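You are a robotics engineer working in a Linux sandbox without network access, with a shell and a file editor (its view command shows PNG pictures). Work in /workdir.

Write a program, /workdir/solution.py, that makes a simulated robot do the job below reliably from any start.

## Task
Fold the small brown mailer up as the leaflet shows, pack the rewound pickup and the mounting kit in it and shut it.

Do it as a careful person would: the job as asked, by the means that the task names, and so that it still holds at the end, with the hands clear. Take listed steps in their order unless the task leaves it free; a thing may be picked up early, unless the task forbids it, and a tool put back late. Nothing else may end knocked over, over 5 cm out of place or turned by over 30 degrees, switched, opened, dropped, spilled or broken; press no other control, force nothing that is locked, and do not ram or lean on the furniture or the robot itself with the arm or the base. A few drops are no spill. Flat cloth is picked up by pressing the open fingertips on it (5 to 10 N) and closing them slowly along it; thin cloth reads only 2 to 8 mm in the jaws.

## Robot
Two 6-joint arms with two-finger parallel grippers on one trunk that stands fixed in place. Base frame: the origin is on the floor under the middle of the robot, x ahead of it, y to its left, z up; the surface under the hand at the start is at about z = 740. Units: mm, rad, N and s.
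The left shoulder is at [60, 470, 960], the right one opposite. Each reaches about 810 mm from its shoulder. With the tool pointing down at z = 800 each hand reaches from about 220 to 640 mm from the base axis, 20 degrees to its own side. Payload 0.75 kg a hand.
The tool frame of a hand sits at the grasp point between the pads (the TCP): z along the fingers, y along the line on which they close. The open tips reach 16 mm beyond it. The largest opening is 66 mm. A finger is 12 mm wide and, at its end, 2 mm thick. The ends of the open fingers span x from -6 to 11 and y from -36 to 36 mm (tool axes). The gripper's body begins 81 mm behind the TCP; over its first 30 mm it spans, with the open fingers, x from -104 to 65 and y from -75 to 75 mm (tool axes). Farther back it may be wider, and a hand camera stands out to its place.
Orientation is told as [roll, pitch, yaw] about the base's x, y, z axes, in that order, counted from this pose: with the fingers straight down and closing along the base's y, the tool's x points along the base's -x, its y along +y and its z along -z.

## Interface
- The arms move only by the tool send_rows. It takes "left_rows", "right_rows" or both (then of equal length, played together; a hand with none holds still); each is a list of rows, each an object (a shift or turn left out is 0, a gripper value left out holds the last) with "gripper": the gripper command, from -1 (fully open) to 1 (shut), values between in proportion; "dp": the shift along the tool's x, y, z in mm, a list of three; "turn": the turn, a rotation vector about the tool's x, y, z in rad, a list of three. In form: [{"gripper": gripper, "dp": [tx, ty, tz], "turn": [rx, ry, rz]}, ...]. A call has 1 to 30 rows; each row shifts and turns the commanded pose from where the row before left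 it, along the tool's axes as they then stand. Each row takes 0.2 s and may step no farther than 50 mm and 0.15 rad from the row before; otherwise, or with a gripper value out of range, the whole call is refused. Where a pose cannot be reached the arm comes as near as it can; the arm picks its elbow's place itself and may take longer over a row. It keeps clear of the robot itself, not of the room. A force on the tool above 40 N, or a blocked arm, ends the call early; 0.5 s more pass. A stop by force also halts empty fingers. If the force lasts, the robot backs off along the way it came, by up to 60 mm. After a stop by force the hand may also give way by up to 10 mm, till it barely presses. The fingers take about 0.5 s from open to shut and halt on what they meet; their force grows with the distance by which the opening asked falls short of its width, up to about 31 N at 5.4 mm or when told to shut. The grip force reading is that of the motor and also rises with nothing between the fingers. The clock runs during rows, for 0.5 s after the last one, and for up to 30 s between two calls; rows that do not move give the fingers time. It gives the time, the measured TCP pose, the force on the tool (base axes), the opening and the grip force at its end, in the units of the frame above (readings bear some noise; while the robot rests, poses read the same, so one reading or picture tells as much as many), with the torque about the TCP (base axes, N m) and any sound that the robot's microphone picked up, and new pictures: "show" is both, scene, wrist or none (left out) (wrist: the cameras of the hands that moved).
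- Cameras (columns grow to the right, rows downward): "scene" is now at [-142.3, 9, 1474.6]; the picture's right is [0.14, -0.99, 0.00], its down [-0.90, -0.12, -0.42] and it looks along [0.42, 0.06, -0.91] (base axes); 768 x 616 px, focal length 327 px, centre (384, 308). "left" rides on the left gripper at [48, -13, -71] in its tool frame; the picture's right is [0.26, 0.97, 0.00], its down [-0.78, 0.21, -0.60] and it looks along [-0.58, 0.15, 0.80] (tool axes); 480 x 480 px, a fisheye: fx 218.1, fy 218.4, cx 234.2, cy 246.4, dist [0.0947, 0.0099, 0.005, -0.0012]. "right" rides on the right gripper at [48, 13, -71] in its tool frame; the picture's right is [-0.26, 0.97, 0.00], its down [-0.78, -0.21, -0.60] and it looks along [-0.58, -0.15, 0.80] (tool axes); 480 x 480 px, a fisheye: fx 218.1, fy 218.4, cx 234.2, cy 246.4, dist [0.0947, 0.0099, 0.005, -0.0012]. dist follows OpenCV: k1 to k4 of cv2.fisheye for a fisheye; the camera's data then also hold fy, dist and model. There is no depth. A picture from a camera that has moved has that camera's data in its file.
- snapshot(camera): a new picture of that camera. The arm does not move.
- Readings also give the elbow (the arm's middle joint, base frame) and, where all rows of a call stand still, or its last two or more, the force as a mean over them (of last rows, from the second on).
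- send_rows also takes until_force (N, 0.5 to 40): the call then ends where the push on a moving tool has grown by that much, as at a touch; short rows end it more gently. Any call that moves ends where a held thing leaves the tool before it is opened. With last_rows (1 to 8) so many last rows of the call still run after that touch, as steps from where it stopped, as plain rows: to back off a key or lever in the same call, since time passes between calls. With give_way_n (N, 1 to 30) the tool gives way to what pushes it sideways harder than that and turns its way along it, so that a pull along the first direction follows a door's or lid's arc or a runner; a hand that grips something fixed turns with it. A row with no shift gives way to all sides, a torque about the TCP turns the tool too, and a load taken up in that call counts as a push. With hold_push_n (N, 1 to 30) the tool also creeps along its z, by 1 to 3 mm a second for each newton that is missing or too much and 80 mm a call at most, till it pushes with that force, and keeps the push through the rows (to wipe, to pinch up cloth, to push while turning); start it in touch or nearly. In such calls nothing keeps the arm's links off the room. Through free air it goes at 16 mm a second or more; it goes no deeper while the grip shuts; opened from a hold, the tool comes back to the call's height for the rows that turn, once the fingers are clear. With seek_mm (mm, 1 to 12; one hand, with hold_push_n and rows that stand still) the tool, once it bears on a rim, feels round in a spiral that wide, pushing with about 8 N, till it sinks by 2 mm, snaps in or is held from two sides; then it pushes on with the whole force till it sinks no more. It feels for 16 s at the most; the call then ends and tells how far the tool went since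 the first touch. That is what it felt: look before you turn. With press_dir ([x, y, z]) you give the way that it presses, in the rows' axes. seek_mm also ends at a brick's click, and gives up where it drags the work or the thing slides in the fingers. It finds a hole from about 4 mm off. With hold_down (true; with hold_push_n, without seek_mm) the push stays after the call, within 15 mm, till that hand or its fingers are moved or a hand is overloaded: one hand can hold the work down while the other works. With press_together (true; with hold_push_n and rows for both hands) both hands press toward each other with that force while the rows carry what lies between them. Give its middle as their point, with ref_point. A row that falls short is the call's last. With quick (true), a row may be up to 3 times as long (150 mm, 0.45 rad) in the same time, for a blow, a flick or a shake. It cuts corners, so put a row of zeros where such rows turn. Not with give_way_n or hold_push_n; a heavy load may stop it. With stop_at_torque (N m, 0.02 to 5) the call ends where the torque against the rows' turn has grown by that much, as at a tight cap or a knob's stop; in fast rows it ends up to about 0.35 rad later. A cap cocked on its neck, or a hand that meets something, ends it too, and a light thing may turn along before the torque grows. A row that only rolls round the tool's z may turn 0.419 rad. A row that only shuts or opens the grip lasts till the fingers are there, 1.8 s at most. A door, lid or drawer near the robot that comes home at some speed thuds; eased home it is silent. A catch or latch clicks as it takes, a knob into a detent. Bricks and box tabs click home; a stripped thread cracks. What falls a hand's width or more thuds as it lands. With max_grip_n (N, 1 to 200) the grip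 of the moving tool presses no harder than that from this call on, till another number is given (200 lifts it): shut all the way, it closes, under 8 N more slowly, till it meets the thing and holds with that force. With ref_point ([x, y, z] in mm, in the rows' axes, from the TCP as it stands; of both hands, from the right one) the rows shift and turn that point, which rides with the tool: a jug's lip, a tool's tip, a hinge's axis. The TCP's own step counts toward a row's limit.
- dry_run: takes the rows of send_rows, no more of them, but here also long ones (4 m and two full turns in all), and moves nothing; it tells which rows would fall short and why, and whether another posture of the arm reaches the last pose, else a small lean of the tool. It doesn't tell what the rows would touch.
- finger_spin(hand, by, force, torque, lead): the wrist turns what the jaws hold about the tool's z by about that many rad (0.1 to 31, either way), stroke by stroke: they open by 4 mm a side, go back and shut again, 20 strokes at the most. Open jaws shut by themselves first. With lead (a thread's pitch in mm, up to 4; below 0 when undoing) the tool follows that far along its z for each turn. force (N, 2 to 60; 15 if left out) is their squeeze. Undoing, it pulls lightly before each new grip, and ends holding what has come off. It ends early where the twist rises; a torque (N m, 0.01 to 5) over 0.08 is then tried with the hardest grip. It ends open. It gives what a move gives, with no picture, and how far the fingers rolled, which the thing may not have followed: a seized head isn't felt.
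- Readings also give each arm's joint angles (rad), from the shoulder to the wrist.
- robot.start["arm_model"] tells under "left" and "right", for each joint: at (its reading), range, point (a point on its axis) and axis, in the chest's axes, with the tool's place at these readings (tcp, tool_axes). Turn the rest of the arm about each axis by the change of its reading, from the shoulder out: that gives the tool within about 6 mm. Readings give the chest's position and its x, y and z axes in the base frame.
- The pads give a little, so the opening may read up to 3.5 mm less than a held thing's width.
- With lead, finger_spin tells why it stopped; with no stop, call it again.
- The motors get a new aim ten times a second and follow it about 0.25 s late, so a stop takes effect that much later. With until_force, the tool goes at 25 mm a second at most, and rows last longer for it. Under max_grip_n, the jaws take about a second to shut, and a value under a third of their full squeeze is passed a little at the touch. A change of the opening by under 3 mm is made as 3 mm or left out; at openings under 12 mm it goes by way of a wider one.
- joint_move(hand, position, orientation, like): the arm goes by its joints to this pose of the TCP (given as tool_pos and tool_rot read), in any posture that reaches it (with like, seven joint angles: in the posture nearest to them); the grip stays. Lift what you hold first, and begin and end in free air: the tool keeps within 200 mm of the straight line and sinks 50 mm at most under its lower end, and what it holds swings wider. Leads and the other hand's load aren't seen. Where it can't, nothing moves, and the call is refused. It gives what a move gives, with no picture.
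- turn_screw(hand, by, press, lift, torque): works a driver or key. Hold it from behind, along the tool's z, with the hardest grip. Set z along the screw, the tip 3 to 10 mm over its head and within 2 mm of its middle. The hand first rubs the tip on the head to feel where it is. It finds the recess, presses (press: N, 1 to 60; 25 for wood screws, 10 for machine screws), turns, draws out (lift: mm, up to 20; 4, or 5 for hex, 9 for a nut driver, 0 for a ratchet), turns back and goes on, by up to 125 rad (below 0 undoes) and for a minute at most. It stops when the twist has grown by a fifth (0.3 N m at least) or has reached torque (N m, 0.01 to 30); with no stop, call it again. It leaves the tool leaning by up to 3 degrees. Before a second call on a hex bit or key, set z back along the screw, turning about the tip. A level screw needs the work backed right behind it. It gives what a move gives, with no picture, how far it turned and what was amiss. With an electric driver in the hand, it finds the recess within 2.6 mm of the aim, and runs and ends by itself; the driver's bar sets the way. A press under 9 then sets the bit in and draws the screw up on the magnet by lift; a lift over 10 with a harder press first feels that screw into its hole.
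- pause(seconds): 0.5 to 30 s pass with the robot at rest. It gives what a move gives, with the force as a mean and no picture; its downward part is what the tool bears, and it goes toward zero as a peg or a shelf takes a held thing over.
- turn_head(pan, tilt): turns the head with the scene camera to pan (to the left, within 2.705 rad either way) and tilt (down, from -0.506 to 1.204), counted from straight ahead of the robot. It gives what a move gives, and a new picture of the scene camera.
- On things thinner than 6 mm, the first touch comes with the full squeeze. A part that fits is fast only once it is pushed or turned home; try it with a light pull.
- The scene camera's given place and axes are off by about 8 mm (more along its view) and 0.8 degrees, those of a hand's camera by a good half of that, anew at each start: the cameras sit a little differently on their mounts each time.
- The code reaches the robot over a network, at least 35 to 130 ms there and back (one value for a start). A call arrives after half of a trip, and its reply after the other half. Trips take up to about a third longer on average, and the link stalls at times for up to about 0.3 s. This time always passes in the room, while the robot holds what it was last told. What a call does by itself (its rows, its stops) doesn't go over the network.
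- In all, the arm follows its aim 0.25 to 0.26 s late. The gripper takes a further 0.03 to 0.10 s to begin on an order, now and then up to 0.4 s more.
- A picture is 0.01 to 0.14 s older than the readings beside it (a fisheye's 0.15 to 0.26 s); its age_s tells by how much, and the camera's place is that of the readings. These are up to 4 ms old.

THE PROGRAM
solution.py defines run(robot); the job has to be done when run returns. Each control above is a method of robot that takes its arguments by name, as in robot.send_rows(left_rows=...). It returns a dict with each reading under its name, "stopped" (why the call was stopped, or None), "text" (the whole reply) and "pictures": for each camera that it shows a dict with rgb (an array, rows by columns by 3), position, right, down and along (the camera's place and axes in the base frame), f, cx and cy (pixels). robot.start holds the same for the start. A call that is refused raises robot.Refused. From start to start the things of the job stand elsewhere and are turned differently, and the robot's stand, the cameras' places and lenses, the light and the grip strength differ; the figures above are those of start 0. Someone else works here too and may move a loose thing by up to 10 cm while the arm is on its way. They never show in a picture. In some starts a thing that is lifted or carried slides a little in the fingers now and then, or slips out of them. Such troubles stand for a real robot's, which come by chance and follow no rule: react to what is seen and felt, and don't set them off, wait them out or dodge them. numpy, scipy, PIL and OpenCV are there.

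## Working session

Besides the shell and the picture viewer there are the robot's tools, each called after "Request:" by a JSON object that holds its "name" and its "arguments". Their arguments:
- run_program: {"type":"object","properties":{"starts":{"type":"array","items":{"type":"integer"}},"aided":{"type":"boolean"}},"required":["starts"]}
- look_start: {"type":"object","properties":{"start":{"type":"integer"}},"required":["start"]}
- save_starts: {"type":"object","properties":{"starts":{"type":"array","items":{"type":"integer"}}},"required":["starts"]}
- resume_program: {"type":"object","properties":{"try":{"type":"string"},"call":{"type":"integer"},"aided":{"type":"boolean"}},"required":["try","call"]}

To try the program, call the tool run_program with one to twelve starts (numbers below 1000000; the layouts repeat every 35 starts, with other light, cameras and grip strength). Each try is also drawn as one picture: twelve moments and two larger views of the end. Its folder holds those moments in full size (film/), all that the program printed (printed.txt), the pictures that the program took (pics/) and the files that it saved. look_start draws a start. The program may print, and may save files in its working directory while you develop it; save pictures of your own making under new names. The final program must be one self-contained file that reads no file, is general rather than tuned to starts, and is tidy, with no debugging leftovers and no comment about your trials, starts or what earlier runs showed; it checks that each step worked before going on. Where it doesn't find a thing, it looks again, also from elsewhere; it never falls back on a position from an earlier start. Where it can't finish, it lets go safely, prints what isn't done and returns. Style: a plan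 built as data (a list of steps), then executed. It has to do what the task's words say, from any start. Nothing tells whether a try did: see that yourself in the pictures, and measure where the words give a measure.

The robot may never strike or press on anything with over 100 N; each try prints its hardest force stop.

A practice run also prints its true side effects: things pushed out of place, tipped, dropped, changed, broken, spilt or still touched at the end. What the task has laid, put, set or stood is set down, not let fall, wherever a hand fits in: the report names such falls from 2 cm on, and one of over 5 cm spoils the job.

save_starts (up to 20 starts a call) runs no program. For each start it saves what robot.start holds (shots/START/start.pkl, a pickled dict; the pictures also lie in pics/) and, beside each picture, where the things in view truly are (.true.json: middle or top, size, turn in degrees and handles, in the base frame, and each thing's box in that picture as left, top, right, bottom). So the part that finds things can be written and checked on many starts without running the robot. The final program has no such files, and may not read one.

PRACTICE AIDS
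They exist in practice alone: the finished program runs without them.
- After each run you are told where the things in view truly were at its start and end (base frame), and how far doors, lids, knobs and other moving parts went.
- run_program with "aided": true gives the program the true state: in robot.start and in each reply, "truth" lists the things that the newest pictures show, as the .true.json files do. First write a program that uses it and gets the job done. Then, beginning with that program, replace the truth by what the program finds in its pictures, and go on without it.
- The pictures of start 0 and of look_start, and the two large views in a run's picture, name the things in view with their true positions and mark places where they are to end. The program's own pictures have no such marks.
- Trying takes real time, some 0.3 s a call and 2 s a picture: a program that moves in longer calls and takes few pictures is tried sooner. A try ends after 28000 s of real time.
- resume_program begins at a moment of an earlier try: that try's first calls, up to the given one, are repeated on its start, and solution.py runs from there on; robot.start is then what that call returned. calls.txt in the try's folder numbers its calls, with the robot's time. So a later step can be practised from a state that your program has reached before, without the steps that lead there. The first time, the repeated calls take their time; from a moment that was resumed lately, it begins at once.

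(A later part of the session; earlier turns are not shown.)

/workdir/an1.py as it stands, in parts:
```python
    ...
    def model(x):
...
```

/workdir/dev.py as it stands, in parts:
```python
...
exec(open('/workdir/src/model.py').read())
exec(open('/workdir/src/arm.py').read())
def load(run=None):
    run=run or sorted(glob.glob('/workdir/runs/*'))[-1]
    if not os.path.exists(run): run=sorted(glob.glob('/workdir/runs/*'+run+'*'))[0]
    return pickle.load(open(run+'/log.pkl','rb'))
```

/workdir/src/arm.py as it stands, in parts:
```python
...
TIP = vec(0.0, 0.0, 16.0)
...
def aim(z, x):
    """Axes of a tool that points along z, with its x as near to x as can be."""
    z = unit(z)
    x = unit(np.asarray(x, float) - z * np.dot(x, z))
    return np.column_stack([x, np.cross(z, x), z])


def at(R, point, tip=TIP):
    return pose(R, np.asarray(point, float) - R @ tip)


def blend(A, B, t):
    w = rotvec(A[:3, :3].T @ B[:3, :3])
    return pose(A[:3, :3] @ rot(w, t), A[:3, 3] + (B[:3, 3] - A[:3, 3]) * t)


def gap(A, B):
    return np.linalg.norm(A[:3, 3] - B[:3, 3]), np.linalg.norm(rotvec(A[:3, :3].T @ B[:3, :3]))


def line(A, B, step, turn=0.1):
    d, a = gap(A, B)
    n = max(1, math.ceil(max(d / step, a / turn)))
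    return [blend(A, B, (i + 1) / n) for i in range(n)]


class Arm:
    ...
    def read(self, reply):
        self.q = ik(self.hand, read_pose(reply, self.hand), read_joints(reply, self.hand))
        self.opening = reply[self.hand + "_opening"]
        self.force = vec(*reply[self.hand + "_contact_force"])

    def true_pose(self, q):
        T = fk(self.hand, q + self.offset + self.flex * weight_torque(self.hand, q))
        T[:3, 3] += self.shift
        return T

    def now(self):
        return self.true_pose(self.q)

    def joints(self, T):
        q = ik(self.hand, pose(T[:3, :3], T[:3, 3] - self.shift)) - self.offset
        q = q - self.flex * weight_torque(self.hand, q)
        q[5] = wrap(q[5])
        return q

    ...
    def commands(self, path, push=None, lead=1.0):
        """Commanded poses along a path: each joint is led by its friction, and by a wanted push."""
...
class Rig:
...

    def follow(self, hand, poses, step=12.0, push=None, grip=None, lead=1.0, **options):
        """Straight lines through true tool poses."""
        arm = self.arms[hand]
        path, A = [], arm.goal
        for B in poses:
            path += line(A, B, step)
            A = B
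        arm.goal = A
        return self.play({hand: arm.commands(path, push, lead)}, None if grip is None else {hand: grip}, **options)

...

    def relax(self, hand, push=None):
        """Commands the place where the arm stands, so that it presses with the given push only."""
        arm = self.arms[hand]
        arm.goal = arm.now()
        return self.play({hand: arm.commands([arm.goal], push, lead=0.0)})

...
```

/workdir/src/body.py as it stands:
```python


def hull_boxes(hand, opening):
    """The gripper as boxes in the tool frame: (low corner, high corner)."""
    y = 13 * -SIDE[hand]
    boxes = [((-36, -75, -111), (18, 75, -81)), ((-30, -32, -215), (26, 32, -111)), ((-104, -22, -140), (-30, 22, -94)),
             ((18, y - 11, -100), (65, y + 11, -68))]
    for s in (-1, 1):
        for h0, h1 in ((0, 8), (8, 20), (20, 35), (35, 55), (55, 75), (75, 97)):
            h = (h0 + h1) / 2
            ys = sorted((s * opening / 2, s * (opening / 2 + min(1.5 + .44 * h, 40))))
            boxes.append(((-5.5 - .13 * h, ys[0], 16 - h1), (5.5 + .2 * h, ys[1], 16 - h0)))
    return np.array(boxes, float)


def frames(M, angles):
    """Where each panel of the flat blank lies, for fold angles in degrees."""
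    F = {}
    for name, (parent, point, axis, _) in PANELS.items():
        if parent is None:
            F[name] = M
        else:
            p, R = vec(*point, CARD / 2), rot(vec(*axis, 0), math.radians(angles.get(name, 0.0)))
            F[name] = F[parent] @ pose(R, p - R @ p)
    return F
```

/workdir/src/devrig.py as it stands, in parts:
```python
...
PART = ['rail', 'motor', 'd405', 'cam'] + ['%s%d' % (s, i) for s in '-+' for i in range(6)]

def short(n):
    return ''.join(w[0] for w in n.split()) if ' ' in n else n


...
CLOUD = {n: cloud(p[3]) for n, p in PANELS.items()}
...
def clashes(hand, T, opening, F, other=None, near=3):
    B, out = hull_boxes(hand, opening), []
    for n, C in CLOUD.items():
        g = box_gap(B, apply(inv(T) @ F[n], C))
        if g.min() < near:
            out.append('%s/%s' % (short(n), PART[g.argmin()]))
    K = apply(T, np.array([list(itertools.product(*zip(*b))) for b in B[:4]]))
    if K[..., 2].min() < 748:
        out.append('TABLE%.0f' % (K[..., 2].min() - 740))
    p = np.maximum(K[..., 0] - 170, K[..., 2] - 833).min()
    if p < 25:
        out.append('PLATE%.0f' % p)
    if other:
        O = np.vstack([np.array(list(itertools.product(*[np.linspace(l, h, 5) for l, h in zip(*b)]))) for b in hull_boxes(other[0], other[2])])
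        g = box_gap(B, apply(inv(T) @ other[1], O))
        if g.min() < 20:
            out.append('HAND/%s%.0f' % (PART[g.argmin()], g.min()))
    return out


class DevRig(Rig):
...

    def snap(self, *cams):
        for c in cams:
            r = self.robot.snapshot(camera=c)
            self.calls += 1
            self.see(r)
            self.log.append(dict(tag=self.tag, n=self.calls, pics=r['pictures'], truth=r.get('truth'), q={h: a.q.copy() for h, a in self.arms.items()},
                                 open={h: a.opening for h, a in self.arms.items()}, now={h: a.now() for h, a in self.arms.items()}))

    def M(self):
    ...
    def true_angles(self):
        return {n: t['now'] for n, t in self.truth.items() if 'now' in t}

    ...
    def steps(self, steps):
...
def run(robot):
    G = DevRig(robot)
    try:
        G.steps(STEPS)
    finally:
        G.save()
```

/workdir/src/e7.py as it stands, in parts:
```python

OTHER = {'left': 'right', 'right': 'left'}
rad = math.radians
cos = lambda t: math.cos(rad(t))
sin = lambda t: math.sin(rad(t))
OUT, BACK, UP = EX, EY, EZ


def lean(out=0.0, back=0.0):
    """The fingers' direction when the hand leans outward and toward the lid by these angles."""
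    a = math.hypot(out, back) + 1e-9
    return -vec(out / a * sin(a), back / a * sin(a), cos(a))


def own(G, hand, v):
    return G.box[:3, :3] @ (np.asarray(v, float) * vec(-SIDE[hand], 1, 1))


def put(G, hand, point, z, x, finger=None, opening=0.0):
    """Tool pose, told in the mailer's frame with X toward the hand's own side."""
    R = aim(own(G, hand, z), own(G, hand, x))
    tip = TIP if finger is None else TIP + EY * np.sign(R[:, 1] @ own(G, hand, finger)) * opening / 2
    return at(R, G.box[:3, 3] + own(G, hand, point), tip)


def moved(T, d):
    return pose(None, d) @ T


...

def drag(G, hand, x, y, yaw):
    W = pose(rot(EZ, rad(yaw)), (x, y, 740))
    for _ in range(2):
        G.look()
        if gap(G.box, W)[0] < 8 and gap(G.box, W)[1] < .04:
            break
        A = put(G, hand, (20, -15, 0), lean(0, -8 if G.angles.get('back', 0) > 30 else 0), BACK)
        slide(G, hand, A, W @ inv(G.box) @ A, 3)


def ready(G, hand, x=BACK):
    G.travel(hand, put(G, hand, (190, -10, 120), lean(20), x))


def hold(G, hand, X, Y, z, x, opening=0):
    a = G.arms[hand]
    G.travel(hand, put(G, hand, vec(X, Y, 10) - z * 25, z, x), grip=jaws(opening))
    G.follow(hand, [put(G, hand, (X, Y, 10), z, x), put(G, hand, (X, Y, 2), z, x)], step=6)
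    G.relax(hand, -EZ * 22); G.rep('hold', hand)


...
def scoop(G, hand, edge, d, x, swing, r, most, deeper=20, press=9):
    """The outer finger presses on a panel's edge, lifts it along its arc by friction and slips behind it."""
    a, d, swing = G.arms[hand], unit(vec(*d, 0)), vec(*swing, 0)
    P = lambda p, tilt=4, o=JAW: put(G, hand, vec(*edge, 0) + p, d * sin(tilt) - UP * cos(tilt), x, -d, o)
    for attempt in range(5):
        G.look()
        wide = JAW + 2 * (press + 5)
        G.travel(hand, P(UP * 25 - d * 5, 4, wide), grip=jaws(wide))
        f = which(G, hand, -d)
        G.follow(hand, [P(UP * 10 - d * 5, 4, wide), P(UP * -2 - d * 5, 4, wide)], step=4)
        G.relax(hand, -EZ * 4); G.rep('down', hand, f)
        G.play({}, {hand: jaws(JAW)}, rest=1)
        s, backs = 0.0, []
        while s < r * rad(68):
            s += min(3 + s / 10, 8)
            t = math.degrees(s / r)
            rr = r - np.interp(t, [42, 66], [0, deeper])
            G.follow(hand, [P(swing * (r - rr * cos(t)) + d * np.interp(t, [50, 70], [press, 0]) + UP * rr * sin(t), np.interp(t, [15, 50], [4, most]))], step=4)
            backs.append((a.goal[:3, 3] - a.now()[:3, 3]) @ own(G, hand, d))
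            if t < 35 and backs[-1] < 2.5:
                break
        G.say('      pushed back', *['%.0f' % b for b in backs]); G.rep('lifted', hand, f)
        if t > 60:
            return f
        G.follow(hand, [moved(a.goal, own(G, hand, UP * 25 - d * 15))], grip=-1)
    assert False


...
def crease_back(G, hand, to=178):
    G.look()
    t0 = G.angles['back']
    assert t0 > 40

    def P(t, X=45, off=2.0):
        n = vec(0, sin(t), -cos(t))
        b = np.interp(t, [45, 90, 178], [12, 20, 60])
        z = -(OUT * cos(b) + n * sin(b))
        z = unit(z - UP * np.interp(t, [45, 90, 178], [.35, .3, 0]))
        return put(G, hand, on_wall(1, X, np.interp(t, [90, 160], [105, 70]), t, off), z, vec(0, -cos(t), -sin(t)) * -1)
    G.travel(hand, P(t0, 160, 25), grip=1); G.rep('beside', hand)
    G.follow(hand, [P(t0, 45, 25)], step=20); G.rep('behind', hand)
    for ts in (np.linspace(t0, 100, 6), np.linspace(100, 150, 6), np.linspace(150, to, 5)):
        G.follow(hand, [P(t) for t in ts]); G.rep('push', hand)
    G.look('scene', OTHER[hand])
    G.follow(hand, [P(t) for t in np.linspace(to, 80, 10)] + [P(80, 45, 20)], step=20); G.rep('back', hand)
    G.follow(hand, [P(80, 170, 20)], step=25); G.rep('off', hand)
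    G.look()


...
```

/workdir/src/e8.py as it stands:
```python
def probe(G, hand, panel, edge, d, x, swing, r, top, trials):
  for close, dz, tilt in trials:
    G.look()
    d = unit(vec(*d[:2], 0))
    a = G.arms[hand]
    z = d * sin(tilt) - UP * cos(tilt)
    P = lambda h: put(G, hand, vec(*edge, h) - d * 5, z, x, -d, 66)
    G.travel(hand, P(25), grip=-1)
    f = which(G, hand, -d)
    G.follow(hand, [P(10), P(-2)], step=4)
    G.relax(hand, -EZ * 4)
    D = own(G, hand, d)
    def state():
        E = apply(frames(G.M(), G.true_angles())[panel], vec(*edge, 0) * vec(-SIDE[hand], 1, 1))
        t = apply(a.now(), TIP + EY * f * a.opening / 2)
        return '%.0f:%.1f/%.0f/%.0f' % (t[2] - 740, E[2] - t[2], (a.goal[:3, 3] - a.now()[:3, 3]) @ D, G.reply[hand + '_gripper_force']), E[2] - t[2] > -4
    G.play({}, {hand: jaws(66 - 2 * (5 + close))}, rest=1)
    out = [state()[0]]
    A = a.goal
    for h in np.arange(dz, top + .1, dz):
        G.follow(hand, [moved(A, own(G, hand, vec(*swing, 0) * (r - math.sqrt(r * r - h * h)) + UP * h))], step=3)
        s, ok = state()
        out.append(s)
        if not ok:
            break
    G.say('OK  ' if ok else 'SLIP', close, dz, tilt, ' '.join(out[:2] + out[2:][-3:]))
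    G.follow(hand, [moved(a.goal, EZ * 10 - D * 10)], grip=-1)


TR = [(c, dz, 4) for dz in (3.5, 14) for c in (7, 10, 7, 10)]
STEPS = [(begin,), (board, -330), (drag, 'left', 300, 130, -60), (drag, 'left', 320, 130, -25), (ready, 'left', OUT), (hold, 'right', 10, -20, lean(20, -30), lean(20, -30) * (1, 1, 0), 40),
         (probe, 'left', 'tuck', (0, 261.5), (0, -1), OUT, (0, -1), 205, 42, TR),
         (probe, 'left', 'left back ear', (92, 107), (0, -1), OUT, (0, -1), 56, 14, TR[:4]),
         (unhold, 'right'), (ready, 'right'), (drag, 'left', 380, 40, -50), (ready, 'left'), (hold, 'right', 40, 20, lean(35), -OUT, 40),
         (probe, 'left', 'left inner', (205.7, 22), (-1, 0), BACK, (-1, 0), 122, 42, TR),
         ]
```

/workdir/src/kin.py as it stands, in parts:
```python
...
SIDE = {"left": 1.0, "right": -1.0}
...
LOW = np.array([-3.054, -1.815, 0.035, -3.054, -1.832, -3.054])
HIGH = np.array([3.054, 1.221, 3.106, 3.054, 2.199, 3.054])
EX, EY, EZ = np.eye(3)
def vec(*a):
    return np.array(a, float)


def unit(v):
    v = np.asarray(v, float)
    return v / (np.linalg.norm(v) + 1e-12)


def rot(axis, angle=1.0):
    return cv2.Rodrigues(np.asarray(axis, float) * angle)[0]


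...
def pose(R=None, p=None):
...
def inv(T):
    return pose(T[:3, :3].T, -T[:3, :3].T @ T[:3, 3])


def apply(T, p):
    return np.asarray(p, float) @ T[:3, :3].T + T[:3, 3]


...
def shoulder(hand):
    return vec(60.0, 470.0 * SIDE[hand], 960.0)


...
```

```bash
cd /workdir
python3 - <<'E'
s=open('src/arm.py').read()
a=s.index('    def follow('); b=s.index('    def relax(')
s=s[:a]+'''    def trace(self, paths, push=None, grips=None, **options):
        """Sends each hand along its path of true tool poses."""
        for hand, path in paths.items():
            self.arms[hand].goal = path[-1]
        return self.play({h: self.arms[h].commands(path, push) for h, path in paths.items()}, grips, **options)

    def follow(self, hand, poses, step=12.0, push=None, grip=None, **options):
        """Straight lines through true tool poses."""
        path = [self.arms[hand].goal]
        for T in poses:
            path += line(path[-1], T, step)
        return self.trace({hand: path[1:]}, push, None if grip is None else {hand: grip}, **options)

    def travel(self, hand, T, grip=None):
        """Through free air, joint by joint."""
        arm = self.arms[hand]
        a, b = arm.q, arm.joints(T)
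        n = max(len(line(arm.now(), T, 42.0, 0.135)), math.ceil(abs(b[5] - a[5]) / 0.135))
        path = [arm.true_pose(a + (b - a) * (i + 1) / n) for i in range(n - 1)] + [T]
        return self.trace({hand: path}, None, None if grip is None else {hand: grip})

'''+s[b:]
open('src/arm.py','w').write(s)
s=open('src/devrig.py').read()
s=s.replace('''    def snap(self''','''    dry = False

    def trace(self, paths, push=None, grips=None, **options):
        notes = {}
        F = frames(self.box, self.angles)
        for h, path in paths.items():
            a, o = self.arms[h], self.arms[OTHER[h]]
            op = a.opening if h not in (grips or {}) else (1 - grips[h]) * 33
            for i, T in enumerate(path):
                O = paths[o.hand][min(i, len(paths[o.hand]) - 1)] if o.hand in paths else o.goal
                for c in clashes(h, T, op, F if self.dry else None, (o.hand, O, o.opening)):
                    k = c.rstrip('-0123456789') if c[0].isupper() else c.split('/')[0] + '/' + (c.split('/')[1] if c[-1] not in '0123' else 'finger')
                    if not k.endswith('finger'):
                        notes[h[0] + ':' + k] = min(notes.get(h[0] + ':' + k, 99), float(c[len(k):]) if c[0].isupper() else 0)
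                q = a.joints(T)
                if gap(a.true_pose(q), T)[0] > 1.5 or q[2] < .3:
                    notes[h[0] + ':REACH'] = q[2]
                for j in np.flatnonzero((q < LOW + .06) | (q > HIGH - .06)):
                    notes[h[0] + ':JOINT%d' % j] = q[j]
                if q[4] < .2:
                    notes[h[0] + ':WRIST'] = q[4]
        if notes:
            import sys
            f = sys._getframe(1)
            while f.f_code.co_name in ('follow', 'travel'):
                f = f.f_back
            self.say('   ?? %s:%d' % (f.f_code.co_name, f.f_lineno), ' '.join('%s %.2g' % kv for kv in notes.items()))
        return Rig.trace(self, paths, push, grips, **options)

    def expect(self, **angles):
        self.angles.update({k.replace('_', ' '): v for k, v in angles.items()})

    def need(self, ok, what=''):
        if not ok and not self.dry:
            raise Failed(what)

    def snap(self''')
s=s.replace("for n, C in CLOUD.items():\n        g =","for n, C in (CLOUD.items() if F else ()):\n        g =")
s=s.replace("out.append('HAND/%s%.0f' % (PART[g.argmin()], g.min()))","out.append('HAND%.0f' % g.min())").replace("if g.min() < 20:","if g.min() < 22:")
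s=s.replace('''        G.steps(STEPS)
''','''        G.steps(STEPS)
    except Failed as e:
        G.say('FAILED', e)
        G.snap('scene', 'left', 'right')
''')
s=s.replace("def short(n)","OTHER = {'left': 'right', 'right': 'left'}\n\n\nclass Failed(Exception):\n    pass\n\n\ndef short(n)")
open('src/devrig.py','w').write(s)
E
cat > dry <<'E'
#!/usr/bin/env python3
"""offline check of the steps in solution.py"""
import sys, os, pickle, json, types
os.chdir('/tmp')
exec(compile(open('/workdir/solution.py').read(), 'solution.py', 'exec'))
start = pickle.load(open('/workdir/shots/7/start.pkl', 'rb'))
start['truth'] = json.load(open('/workdir/shots/7/pics/000_scene.true.json'))['things']
start['time'] = 0
class Dry(DevRig):
    dry = True
    def say(self, *a):
        s = ' '.join(str(x) for x in a)
        if s.startswith('--'): self.head = s.split('[')[0]
        elif s.startswith('   ??'):
            if s != getattr(self, 'last', ''): print(self.head, s[5:])
            self.last = s
    def snap(self, *c): pass
    def rep(self, *a): pass
    def look(self, *c):
        if self.box is None: self.box, self.angles = self.M(), self.true_angles()
    def sync(self, hand, T=None):
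        a = self.arms[hand]
        if T is not None: a.q, a.goal = a.joints(T), T
    def play(self, commands, grips=None, rest=0, **o):
        for h in commands: self.arms[h].q = self.arms[h].joints(self.arms[h].goal)
        for h, g in (grips or {}).items(): self.arms[h].opening = (1 - g) * 33
        return True
Dry(types.SimpleNamespace(start=start)).steps(STEPS)
E
chmod +x dry
python3 - <<'E'
s=open('src/e7.py').read()
s=s.replace("OTHER = {'left': 'right', 'right': 'left'}\n","")
a=s.index('def drag'); b=s.index('def ready')
s=s[:a]+'''def drag(G, x, y, yaw):
    W = pose(rot(EZ, rad(yaw)), (x, y, 740))
    for _ in range(3):
        G.look()
        if gap(G.box, W)[0] < 7 and gap(G.box, W)[1] < .03:
            break
        A = {h: put(G, h, (135, 0, 0), lean(20), lean(20) * (1, 1, 0)) for h in SIDE}
        for h in SIDE:
            G.travel(h, moved(A[h], EZ * 30), grip=1)
        G.trace({h: line(G.arms[h].goal, A[h], 6) for h in SIDE})
        n = len(line(G.box, W, 8, .04))
        G.trace({h: [moved(blend(G.box, W, (i + 1) / n) @ inv(G.box) @ A[h], EZ) for i in range(n)] for h in SIDE}, -EZ * 8); G.rep('drag', 'left')
        G.box = W
        G.trace({h: line(G.arms[h].goal, moved(G.arms[h].goal, EZ * 50), 20) for h in SIDE})


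'''+s[b:]
s=s.replace("G.relax(hand, -EZ * 22); G.rep('hold', hand)","G.relax(hand, -EZ * 25); G.rep('hold', hand)\n    G.need(apply(a.now(), TIP)[2] < 740 + 8 + opening * abs(a.now()[2, 1]) / 2, 'hold')")
s=s.replace("    assert False\n","    G.need(False, 'scoop')\n    return f\n").replace("if t < 35 and backs[-1] < 2.5:","if t < 35 and backs[-1] < 2.5 and not G.dry:").replace("    assert t0 > 40\n","    G.need(t0 > 40)\n")
s=s[:s.index('STEPS =')]
open('src/e7.py','w').write(s)
s=open('src/e8.py').read()
s=s[:s.index('STEPS =')].replace("    D = own(G, hand, d)\n","    D = own(G, hand, d)\n    G.need(a.now()[2, 3] < 762, 'down')\n")
s+='''STEPS = [(begin,), (board, -330), (drag, 330, 140, -75), (drag, 345, 190, -40), (ready, 'left', OUT), (hold, 'right', 10, -20, lean(36), -OUT, 40),
         (probe, 'left', 'tuck', (0, 261.5), (0, -1), OUT, (0, -1), 205, 42, TR),
         (probe, 'left', 'left back ear', (92, 107), (0, -1), OUT, (0, -1), 56, 14, TR[:4]),
         (ready, 'left'), (hold, 'right', 30, 20, lean(40), -OUT, 40),
         (probe, 'left', 'left inner', (205.7, -22), (-1, 0), -BACK, (-1, 0), 122, 42, TR),
         ]
'''
open('src/e8.py','w').write(s)
E
./mk -r 015 9 kin.py cam.py model.py body.py arm.py devrig.py e7.py e8.py && ./dry
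```

```text
-- 1 board   slide:648 r:JOINT5 3.1
-- 1 board   slide:649 r:JOINT5 3.1
-- 1 board   slide:650 r:JOINT5 3.1
-- 1 board   slide:651 r:JOINT5 3
-- 3 drag   drag:676 l:PLATE -24 l:WRIST 0.17 l:JOINT3 3 r:JOINT1 1.4 r:REACH 0.18
-- 3 drag   drag:678 l:PLATE -8 l:WRIST 0.13 r:REACH 0.18 r:JOINT1 1.3
-- 5 hold   hold:687 r:REACH 0.18 r:JOINT1 1.4
-- 5 hold   hold:688 r:REACH 0.18 r:JOINT1 1.4
-- 9 hold   hold:687 r:REACH 0.18 r:JOINT1 1.4
-- 9 hold   hold:688 r:REACH 0.18 r:JOINT1 1.5
-- 10 probe   probe:787 l:PLATE 18
-- 10 probe   probe:789 l:PLATE -9
-- 10 probe   probe:801 l:PLATE -7
-- 10 probe   probe:801 l:PLATE -4
-- 10 probe   probe:807 l:PLATE 3
-- 10 probe   probe:787 l:PLATE 18
-- 10 probe   probe:789 l:PLATE -9
-- 10 probe   probe:801 l:PLATE -7
-- 10 probe   probe:801 l:PLATE -4
-- 10 probe   probe:807 l:PLATE 3
-- 10 probe   probe:787 l:PLATE 18
-- 10 probe   probe:789 l:PLATE -9
-- 10 probe   probe:801 l:PLATE -7
-- 10 probe   probe:801 l:PLATE -4
-- 10 probe   probe:807 l:PLATE 3
-- 10 probe   probe:787 l:PLATE 18
-- 10 probe   probe:789 l:PLATE -9
-- 10 probe   probe:801 l:PLATE -7
-- 10 probe   probe:801 l:PLATE -4
-- 10 probe   probe:807 l:PLATE 3
-- 10 probe   probe:787 l:PLATE 18
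-- 10 probe   probe:789 l:PLATE -9
-- 10 probe   probe:801 l:PLATE -6
-- 10 probe   probe:807 l:PLATE 10
-- 10 probe   probe:787 l:PLATE 18
-- 10 probe   probe:789 l:PLATE -9
-- 10 probe   probe:801 l:PLATE -6
-- 10 probe   probe:807 l:PLATE 10
-- 10 probe   probe:787 l:PLATE 18
-- 10 probe   probe:789 l:PLATE -9
-- 10 probe   probe:801 l:PLATE -6
-- 10 probe   probe:807 l:PLATE 10
-- 10 probe   probe:787 l:PLATE 18
-- 10 probe   probe:789 l:PLATE -9
-- 10 probe   probe:801 l:PLATE -6
-- 10 probe   probe:807 l:PLATE 10
```

```bash
cd /workdir && python3 - <<'E'
s=open('dry').read()
s=s.replace("""            if s != getattr(self, 'last', ''): print(self.head, s[5:])
            self.last = s""","""            k = self.head + s.split()[1]
            if k not in SEEN: print(self.head, s[5:])
            SEEN.add(k)""").replace("class Dry","SEEN = set()\nclass Dry")
open('dry','w').write(s)
s=open('src/e7.py').read()
s=s.replace("def drag(G, x, y, yaw):","def drag(G, x, y, yaw, X=135):").replace("put(G, h, (135, 0, 0), lean(20), lean(20) * (1, 1, 0))","put(G, h, (X, 0, 0), unit(own(G, h, -UP) + unit((G.box[:3, 3] - shoulder(h)) * (1, 1, 0)) * .3) @ G.box[:3, :3] * (-SIDE[h], 1, 1), -OUT)")
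open('src/e7.py','w').write(s)
s=open('src/e8.py').read()
s=s[:s.index('STEPS =')]
s+='''STEPS = [(begin,), (board, -330), (drag, 315, 100, -75, 110), (drag, 345, 110, -45, 110), (ready, 'left', OUT), (hold, 'right', 10, -20, lean(38, -15), -OUT, 40),
         (probe, 'left', 'tuck', (0, 261.5), (0, -1), OUT, (0, -1), 205, 42, TR),
         (probe, 'left', 'left back ear', (92, 107), (0, -1), OUT, (0, -1), 56, 14, TR[:4]),
         (unhold, 'right'), (drag, 330, 100, -75, 110), (drag, 305, 50, -95), (ready, 'left'), (hold, 'right', 30, 20, lean(35), -OUT, 40),
         (probe, 'left', 'left inner', (205.7, 22), (-1, 0), -BACK, (-1, 0), 122, 42, TR),
         ]
'''
open('src/e8.py','w').write(s)
E
./mk -r 015 9 kin.py cam.py model.py body.py arm.py devrig.py e7.py e8.py && ./dry
```

```text
-- 1 board   slide:648 r:JOINT5 3.1
-- 1 board   slide:649 r:JOINT5 3.1
-- 1 board   slide:650 r:JOINT5 3.1
-- 1 board   slide:651 r:JOINT5 3
-- 2 drag   drag:676 l:PLATE 12
-- 2 drag   drag:678 l:PLATE 18
-- 3 drag   drag:673 l:PLATE 21
-- 3 drag   drag:674 l:PLATE 16
-- 3 drag   drag:676 l:PLATE -16 l:JOINT5 3.1
-- 3 drag   drag:678 l:PLATE -0
-- 9 drag   drag:673 l:PLATE 13
-- 9 drag   drag:674 l:PLATE -9
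-- 9 drag   drag:676 l:PLATE -4 l:JOINT5 -3
-- 10 drag   drag:674 l:PLATE 24
-- 10 drag   drag:676 r:PLATE 22
-- 10 drag   drag:678 r:PLATE 24
```

```bash
cd /workdir && python3 - <<'E'
s=open('src/e7.py').read()
a=s.index('def drag'); b=s.index('def ready')
s=s[:a]+'''def drag(G, x, y, yaw, pin=(103, 80)):
    W = pose(rot(EZ, rad(yaw)), (x, y, 740))
    for _ in range(3):
        G.look()
        if gap(G.box, W)[0] < 7 and gap(G.box, W)[1] < .03:
            break
        P = lambda h, M, z: at(aim(vec(0, -.4 * SIDE[h], -1), EY * -SIDE[h]), apply(M, (-SIDE[h] * pin[0], pin[1], z)))
        for h in SIDE:
            G.travel(h, P(h, G.box, 30), grip=1)
        G.trace({h: line(G.arms[h].goal, P(h, G.box, 0), 6) for h in SIDE})
        n = len(line(G.box, W, 8, .04))
        G.trace({h: [P(h, blend(G.box, W, (i + 1) / n), 1) for i in range(n)] for h in SIDE}, -EZ * 8); G.rep('drag', 'left')
        G.box = W
        G.trace({h: line(G.arms[h].goal, P(h, W, 50), 20) for h in SIDE})


'''+s[b:]
open('src/e7.py','w').write(s)
s=open('src/e8.py').read()
s=s.replace(", 110), (drag, 345, 110, -45, 110)","), (drag, 345, 110, -45)").replace("(drag, 330, 100, -75, 110)","(drag, 330, 100, -75)")
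open('src/e8.py','w').write(s)
E
./mk -r 015 9 kin.py cam.py model.py body.py arm.py devrig.py e7.py e8.py && ./dry
```

```text
-- 1 board   slide:648 r:JOINT5 3.1
-- 1 board   slide:649 r:JOINT5 3.1
-- 1 board   slide:650 r:JOINT5 3.1
-- 1 board   slide:651 r:JOINT5 3
-- 3 drag   drag:676 r:JOINT1 1.4 r:REACH 0.18
-- 3 drag   drag:678 r:REACH 0.18 r:JOINT1 1.3
-- 5 hold   hold:687 r:REACH 0.27 r:JOINT1 1.2
-- 9 drag   drag:673 r:JOINT1 1.4 r:REACH 0.18
-- 9 drag   drag:674 r:REACH 0.18 r:JOINT1 1.4
-- 9 drag   drag:676 r:REACH 0.18 r:JOINT1 1.2
```

```bash
cd /workdir && ls && ls src runs && wc -l src/*
```

```text
__pycache__
an1.py
an2.py
an3.py
an4.py
dev.py
dry
fits.pkl
flatfit.py
geo.py
mk
o
pics
pics.py
runs
sc.py
shots
solution.py
src
start0
v
runs:
003_start7
004_start15
004_start42
004_start7
005_start7
006_start3
006_start7
007_start7
008_start7
009_start7
010_start7
011_start7
012_start7
013_start7
014_start7
015_start7
016_start7
017_start7
018_start7
019_start7
020_start7

src:
arm.py
body.py
cam.py
devarm.py
devrig.py
e1.py
e2.py
e3.py
e4.py
e5.py
e6.py
e7.py
e8.py
kin.py
model.py
  198 src/arm.py
   25 src/body.py
   39 src/cam.py
   54 src/devarm.py
  199 src/devrig.py
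   27 src/e1.py
   48 src/e2.py
   26 src/e3.py
   46 src/e4.py
   66 src/e5.py
   92 src/e6.py
  172 src/e7.py
   39 src/e8.py
  107 src/kin.py
   37 src/model.py
 1175 total
```

```bash
cd /workdir && cat src/kin.py src/cam.py src/model.py src/body.py
```

```text
import math
import numpy as np
import cv2

SIDE = {"left": 1.0, "right": -1.0}
UPPER = math.hypot(60.0, 300.0)
CRANK = math.atan2(60.0, 300.0)
FOREARM = 300.0
HAND = 199.8
LOW = np.array([-3.054, -1.815, 0.035, -3.054, -1.832, -3.054])
HIGH = np.array([3.054, 1.221, 3.106, 3.054, 2.199, 3.054])
EX, EY, EZ = np.eye(3)


def vec(*a):
    return np.array(a, float)


def unit(v):
    v = np.asarray(v, float)
    return v / (np.linalg.norm(v) + 1e-12)


def rot(axis, angle=1.0):
    return cv2.Rodrigues(np.asarray(axis, float) * angle)[0]


def rotvec(R):
    v = vec(R[2, 1] - R[1, 2], R[0, 2] - R[2, 0], R[1, 0] - R[0, 1]) / 2
    s, c = np.linalg.norm(v), (np.trace(R) - 1) / 2
    if s < 1e-6 and c < 0:
        return cv2.Rodrigues(R)[0].ravel()
    return v * (math.atan2(s, c) / s) if s > 1e-12 else v


def pose(R=None, p=None):
    T = np.eye(4)
    if R is not None:
        T[:3, :3] = R
    if p is not None:
        T[:3, 3] = p
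    return T


def inv(T):
    return pose(T[:3, :3].T, -T[:3, :3].T @ T[:3, 3])


def apply(T, p):
    return np.asarray(p, float) @ T[:3, :3].T + T[:3, 3]


def wrap(a):
    return (a + math.pi) % (2 * math.pi) - math.pi


def read_pose(reply, hand):
    r, p, y = reply[hand + "_tool_rot"]
    R = rot(EZ, y) @ rot(EY, p) @ rot(EX, r) @ np.diag([-1.0, 1.0, -1.0])
    return pose(R, reply[hand + "_tool_pos"])


def read_joints(reply, hand):
    q = np.delete(np.array(reply[hand + "_joint angles"], float), 2)
    q[[0, 3, 5]] *= -SIDE[hand]
    return q


def shoulder(hand):
    return vec(60.0, 470.0 * SIDE[hand], 960.0)


def chain(hand, q):
    """The tool's pose, and each joint's axis and a point on it."""
    R1 = rot(EZ, q[0])
    s = shoulder(hand)
    elbow = s + R1 @ vec(math.sin(q[1] + CRANK), 0, math.cos(q[1] + CRANK)) * UPPER
    R3 = R1 @ rot(EY, q[1] + q[2])
    wrist = elbow + R3[:, 2] * FOREARM
    R4 = R3 @ rot(EZ, q[3])
    R = R4 @ rot(EY, q[4]) @ rot(EZ, q[5])
    axes = np.array([EZ, R1[:, 1], R1[:, 1], R3[:, 2], R4[:, 1], R[:, 2]])
    return pose(R, wrist + R[:, 2] * HAND), axes, np.array([s, s, elbow, wrist, wrist, wrist])


def fk(hand, q):
    return chain(hand, q)[0]


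def jacobian(hand, q):
    T, axes, points = chain(hand, q)
    return np.vstack([np.cross(axes, T[:3, 3] - points).T, axes.T])


def ik(hand, T, near=None):
    """Joint angles for a tool pose, elbow up; they may lie outside the joints' ranges."""
    w = T[:3, 3] - T[:3, 2] * HAND - shoulder(hand)
    r, d = math.hypot(w[0], w[1]), np.linalg.norm(w)
    bend = math.acos(np.clip((d * d - UPPER ** 2 - FOREARM ** 2) / (2 * UPPER * FOREARM), -1, 1))
    lean = math.atan2(r, w[2]) - math.atan2(FOREARM * math.sin(bend), UPPER + FOREARM * math.cos(bend))
    q = np.zeros(6)
    q[:3] = math.atan2(w[1], w[0]), lean - CRANK, bend + CRANK
    M = (rot(EZ, q[0]) @ rot(EY, q[1] + q[2])).T @ T[:3, :3]
    q[3:] = math.atan2(M[1, 2], M[0, 2]), math.acos(np.clip(M[2, 2], -1, 1)), math.atan2(M[2, 1], -M[2, 0])
    if near is not None:
        q[5] = near[5] + wrap(q[5] - near[5])
    return q


class View:
    """A picture with its camera; T places the camera (x right, y down, z along)."""

    def __init__(self, pic):
        self.rgb = np.ascontiguousarray(pic["rgb"])
        U, _, Vt = np.linalg.svd(np.column_stack([pic["right"], pic["down"], pic["along"]]))
        self.T = pose(U @ Vt, pic["position"])
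        self.f = vec(pic["f"], pic.get("fy", pic["f"]))
        self.c = vec(pic["cx"], pic["cy"])
        self.dist = pic.get("dist")

    def pixels(self, P):
        """Pixels of points given in the camera's own frame."""
        P = np.asarray(P, float)
        if self.dist is None:
            return P[..., :2] / np.maximum(P[..., 2:], 1e-3) * self.f + self.c
        r = np.hypot(P[..., 0], P[..., 1]) + 1e-9
        a = np.minimum(np.arctan2(r, P[..., 2]), 1.6)
        k, s = self.dist, a * a
        a = a * (1 + s * (k[0] + s * (k[1] + s * (k[2] + s * k[3]))))
        return P[..., :2] * (a / r)[..., None] * self.f + self.c

    def project(self, P, T=None):
        return self.pixels(apply(inv(self.T if T is None else T), P))

    def rays(self, uv):
        """Unit rays through pixels, in the camera's own frame."""
        m = (np.asarray(uv, float) - self.c) / self.f
        r = np.linalg.norm(m, axis=-1) + 1e-9
        if self.dist is None:
            a = np.arctan(r)
        else:
            k, a = self.dist, r.copy()
            for _ in range(12):
                s = a * a
                a = r / (1 + s * (k[0] + s * (k[1] + s * (k[2] + s * k[3]))))
        return np.concatenate([m * (np.sin(a) / r)[..., None], np.cos(a)[..., None]], axis=-1)


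# The blank in its own frame: origin under the base's middle, X to the right, Y toward the lid.
CARD = 3.0


def mirrored(half):
    return half + [(-x, y) for x, y in half[::-1]]


def cut_out():
    """name: (parent, point on the crease, crease axis, outline)."""
    notch = [(10 * math.cos(a), -110.3 + 10 * math.sin(a)) for a in np.radians([0, 30, 60])]
    corner = [(47 + 19 * math.cos(a), 242.5 + 19 * math.sin(a)) for a in np.radians([0, 22, 45, 68, 90])]
    panels = {
        "base": (None, (0, 0), (1, 0), mirrored([(83.2, -51.5), (83.2, 51.5)])),
        "front": ("base", (0, -51.5), (-1, 0), mirrored(notch[::-1] + [(80, -110.3), (80, -51.5)])),
        "back": ("base", (0, 51.5), (1, 0), mirrored([(80, 51.5), (80, 110.4)])),
        "lid": ("back", (0, 110.4), (1, 0), mirrored([(72, 110.4), (72, 210.1)])),
        "tuck": ("lid", (0, 210.1), (1, 0), mirrored([(66, 210.1)] + corner)),
    }
    ear = [(80, 54.2), (122, 54.2), (126, 58), (126, 92), (102, 106.2), (80, 107.6)]
    wing = [(72, 113), (79, 113.6), (88, 118), (97, 124.5), (107, 135.5), (114, 145), (120.3, 155),
            (120.3, 185), (72, 202)]
    for side, s in (("left", -1), ("right", 1)):
        for name, parent, x, outline in (
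                ("outer", "base", 83.2, [(83.2, -52.3), (141.6, -52.3), (141.6, 52.3), (83.2, 52.3)]),
                ("top", side + " outer", 142.3, [(141.6, -48.3), (149, -48.3), (149, 48.3), (141.6, 48.3)]),
                ("inner", side + " top", 149, [(149, -48.3), (205.7, -45.3), (205.7, 45.3), (149, 48.3)]),
                ("back ear", "back", 80, ear),
                ("front ear", "front", 80, [(x, -y) for x, y in ear[::-1]]),
                ("wing", "lid", 72, wing)):
            panels[side + " " + name] = (parent, (s * x, 0), (0, -s), [(s * x, y) for x, y in outline[::s]])
    return panels


PANELS = cut_out()


def hull_boxes(hand, opening):
    """The gripper as boxes in the tool frame: (low corner, high corner)."""
    y = 13 * -SIDE[hand]
    boxes = [((-36, -75, -111), (18, 75, -81)), ((-30, -32, -215), (26, 32, -111)), ((-104, -22, -140), (-30, 22, -94)),
             ((18, y - 11, -100), (65, y + 11, -68))]
    for s in (-1, 1):
        for h0, h1 in ((0, 8), (8, 20), (20, 35), (35, 55), (55, 75), (75, 97)):
            h = (h0 + h1) / 2
            ys = sorted((s * opening / 2, s * (opening / 2 + min(1.5 + .44 * h, 40))))
            boxes.append(((-5.5 - .13 * h, ys[0], 16 - h1), (5.5 + .2 * h, ys[1], 16 - h0)))
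    return np.array(boxes, float)


def frames(M, angles):
    """Where each panel of the flat blank lies, for fold angles in degrees."""
    F = {}
    for name, (parent, point, axis, _) in PANELS.items():
        if parent is None:
            F[name] = M
        else:
            p, R = vec(*point, CARD / 2), rot(vec(*axis, 0), math.radians(angles.get(name, 0.0)))
            F[name] = F[parent] @ pose(R, p - R @ p)
    return F
```

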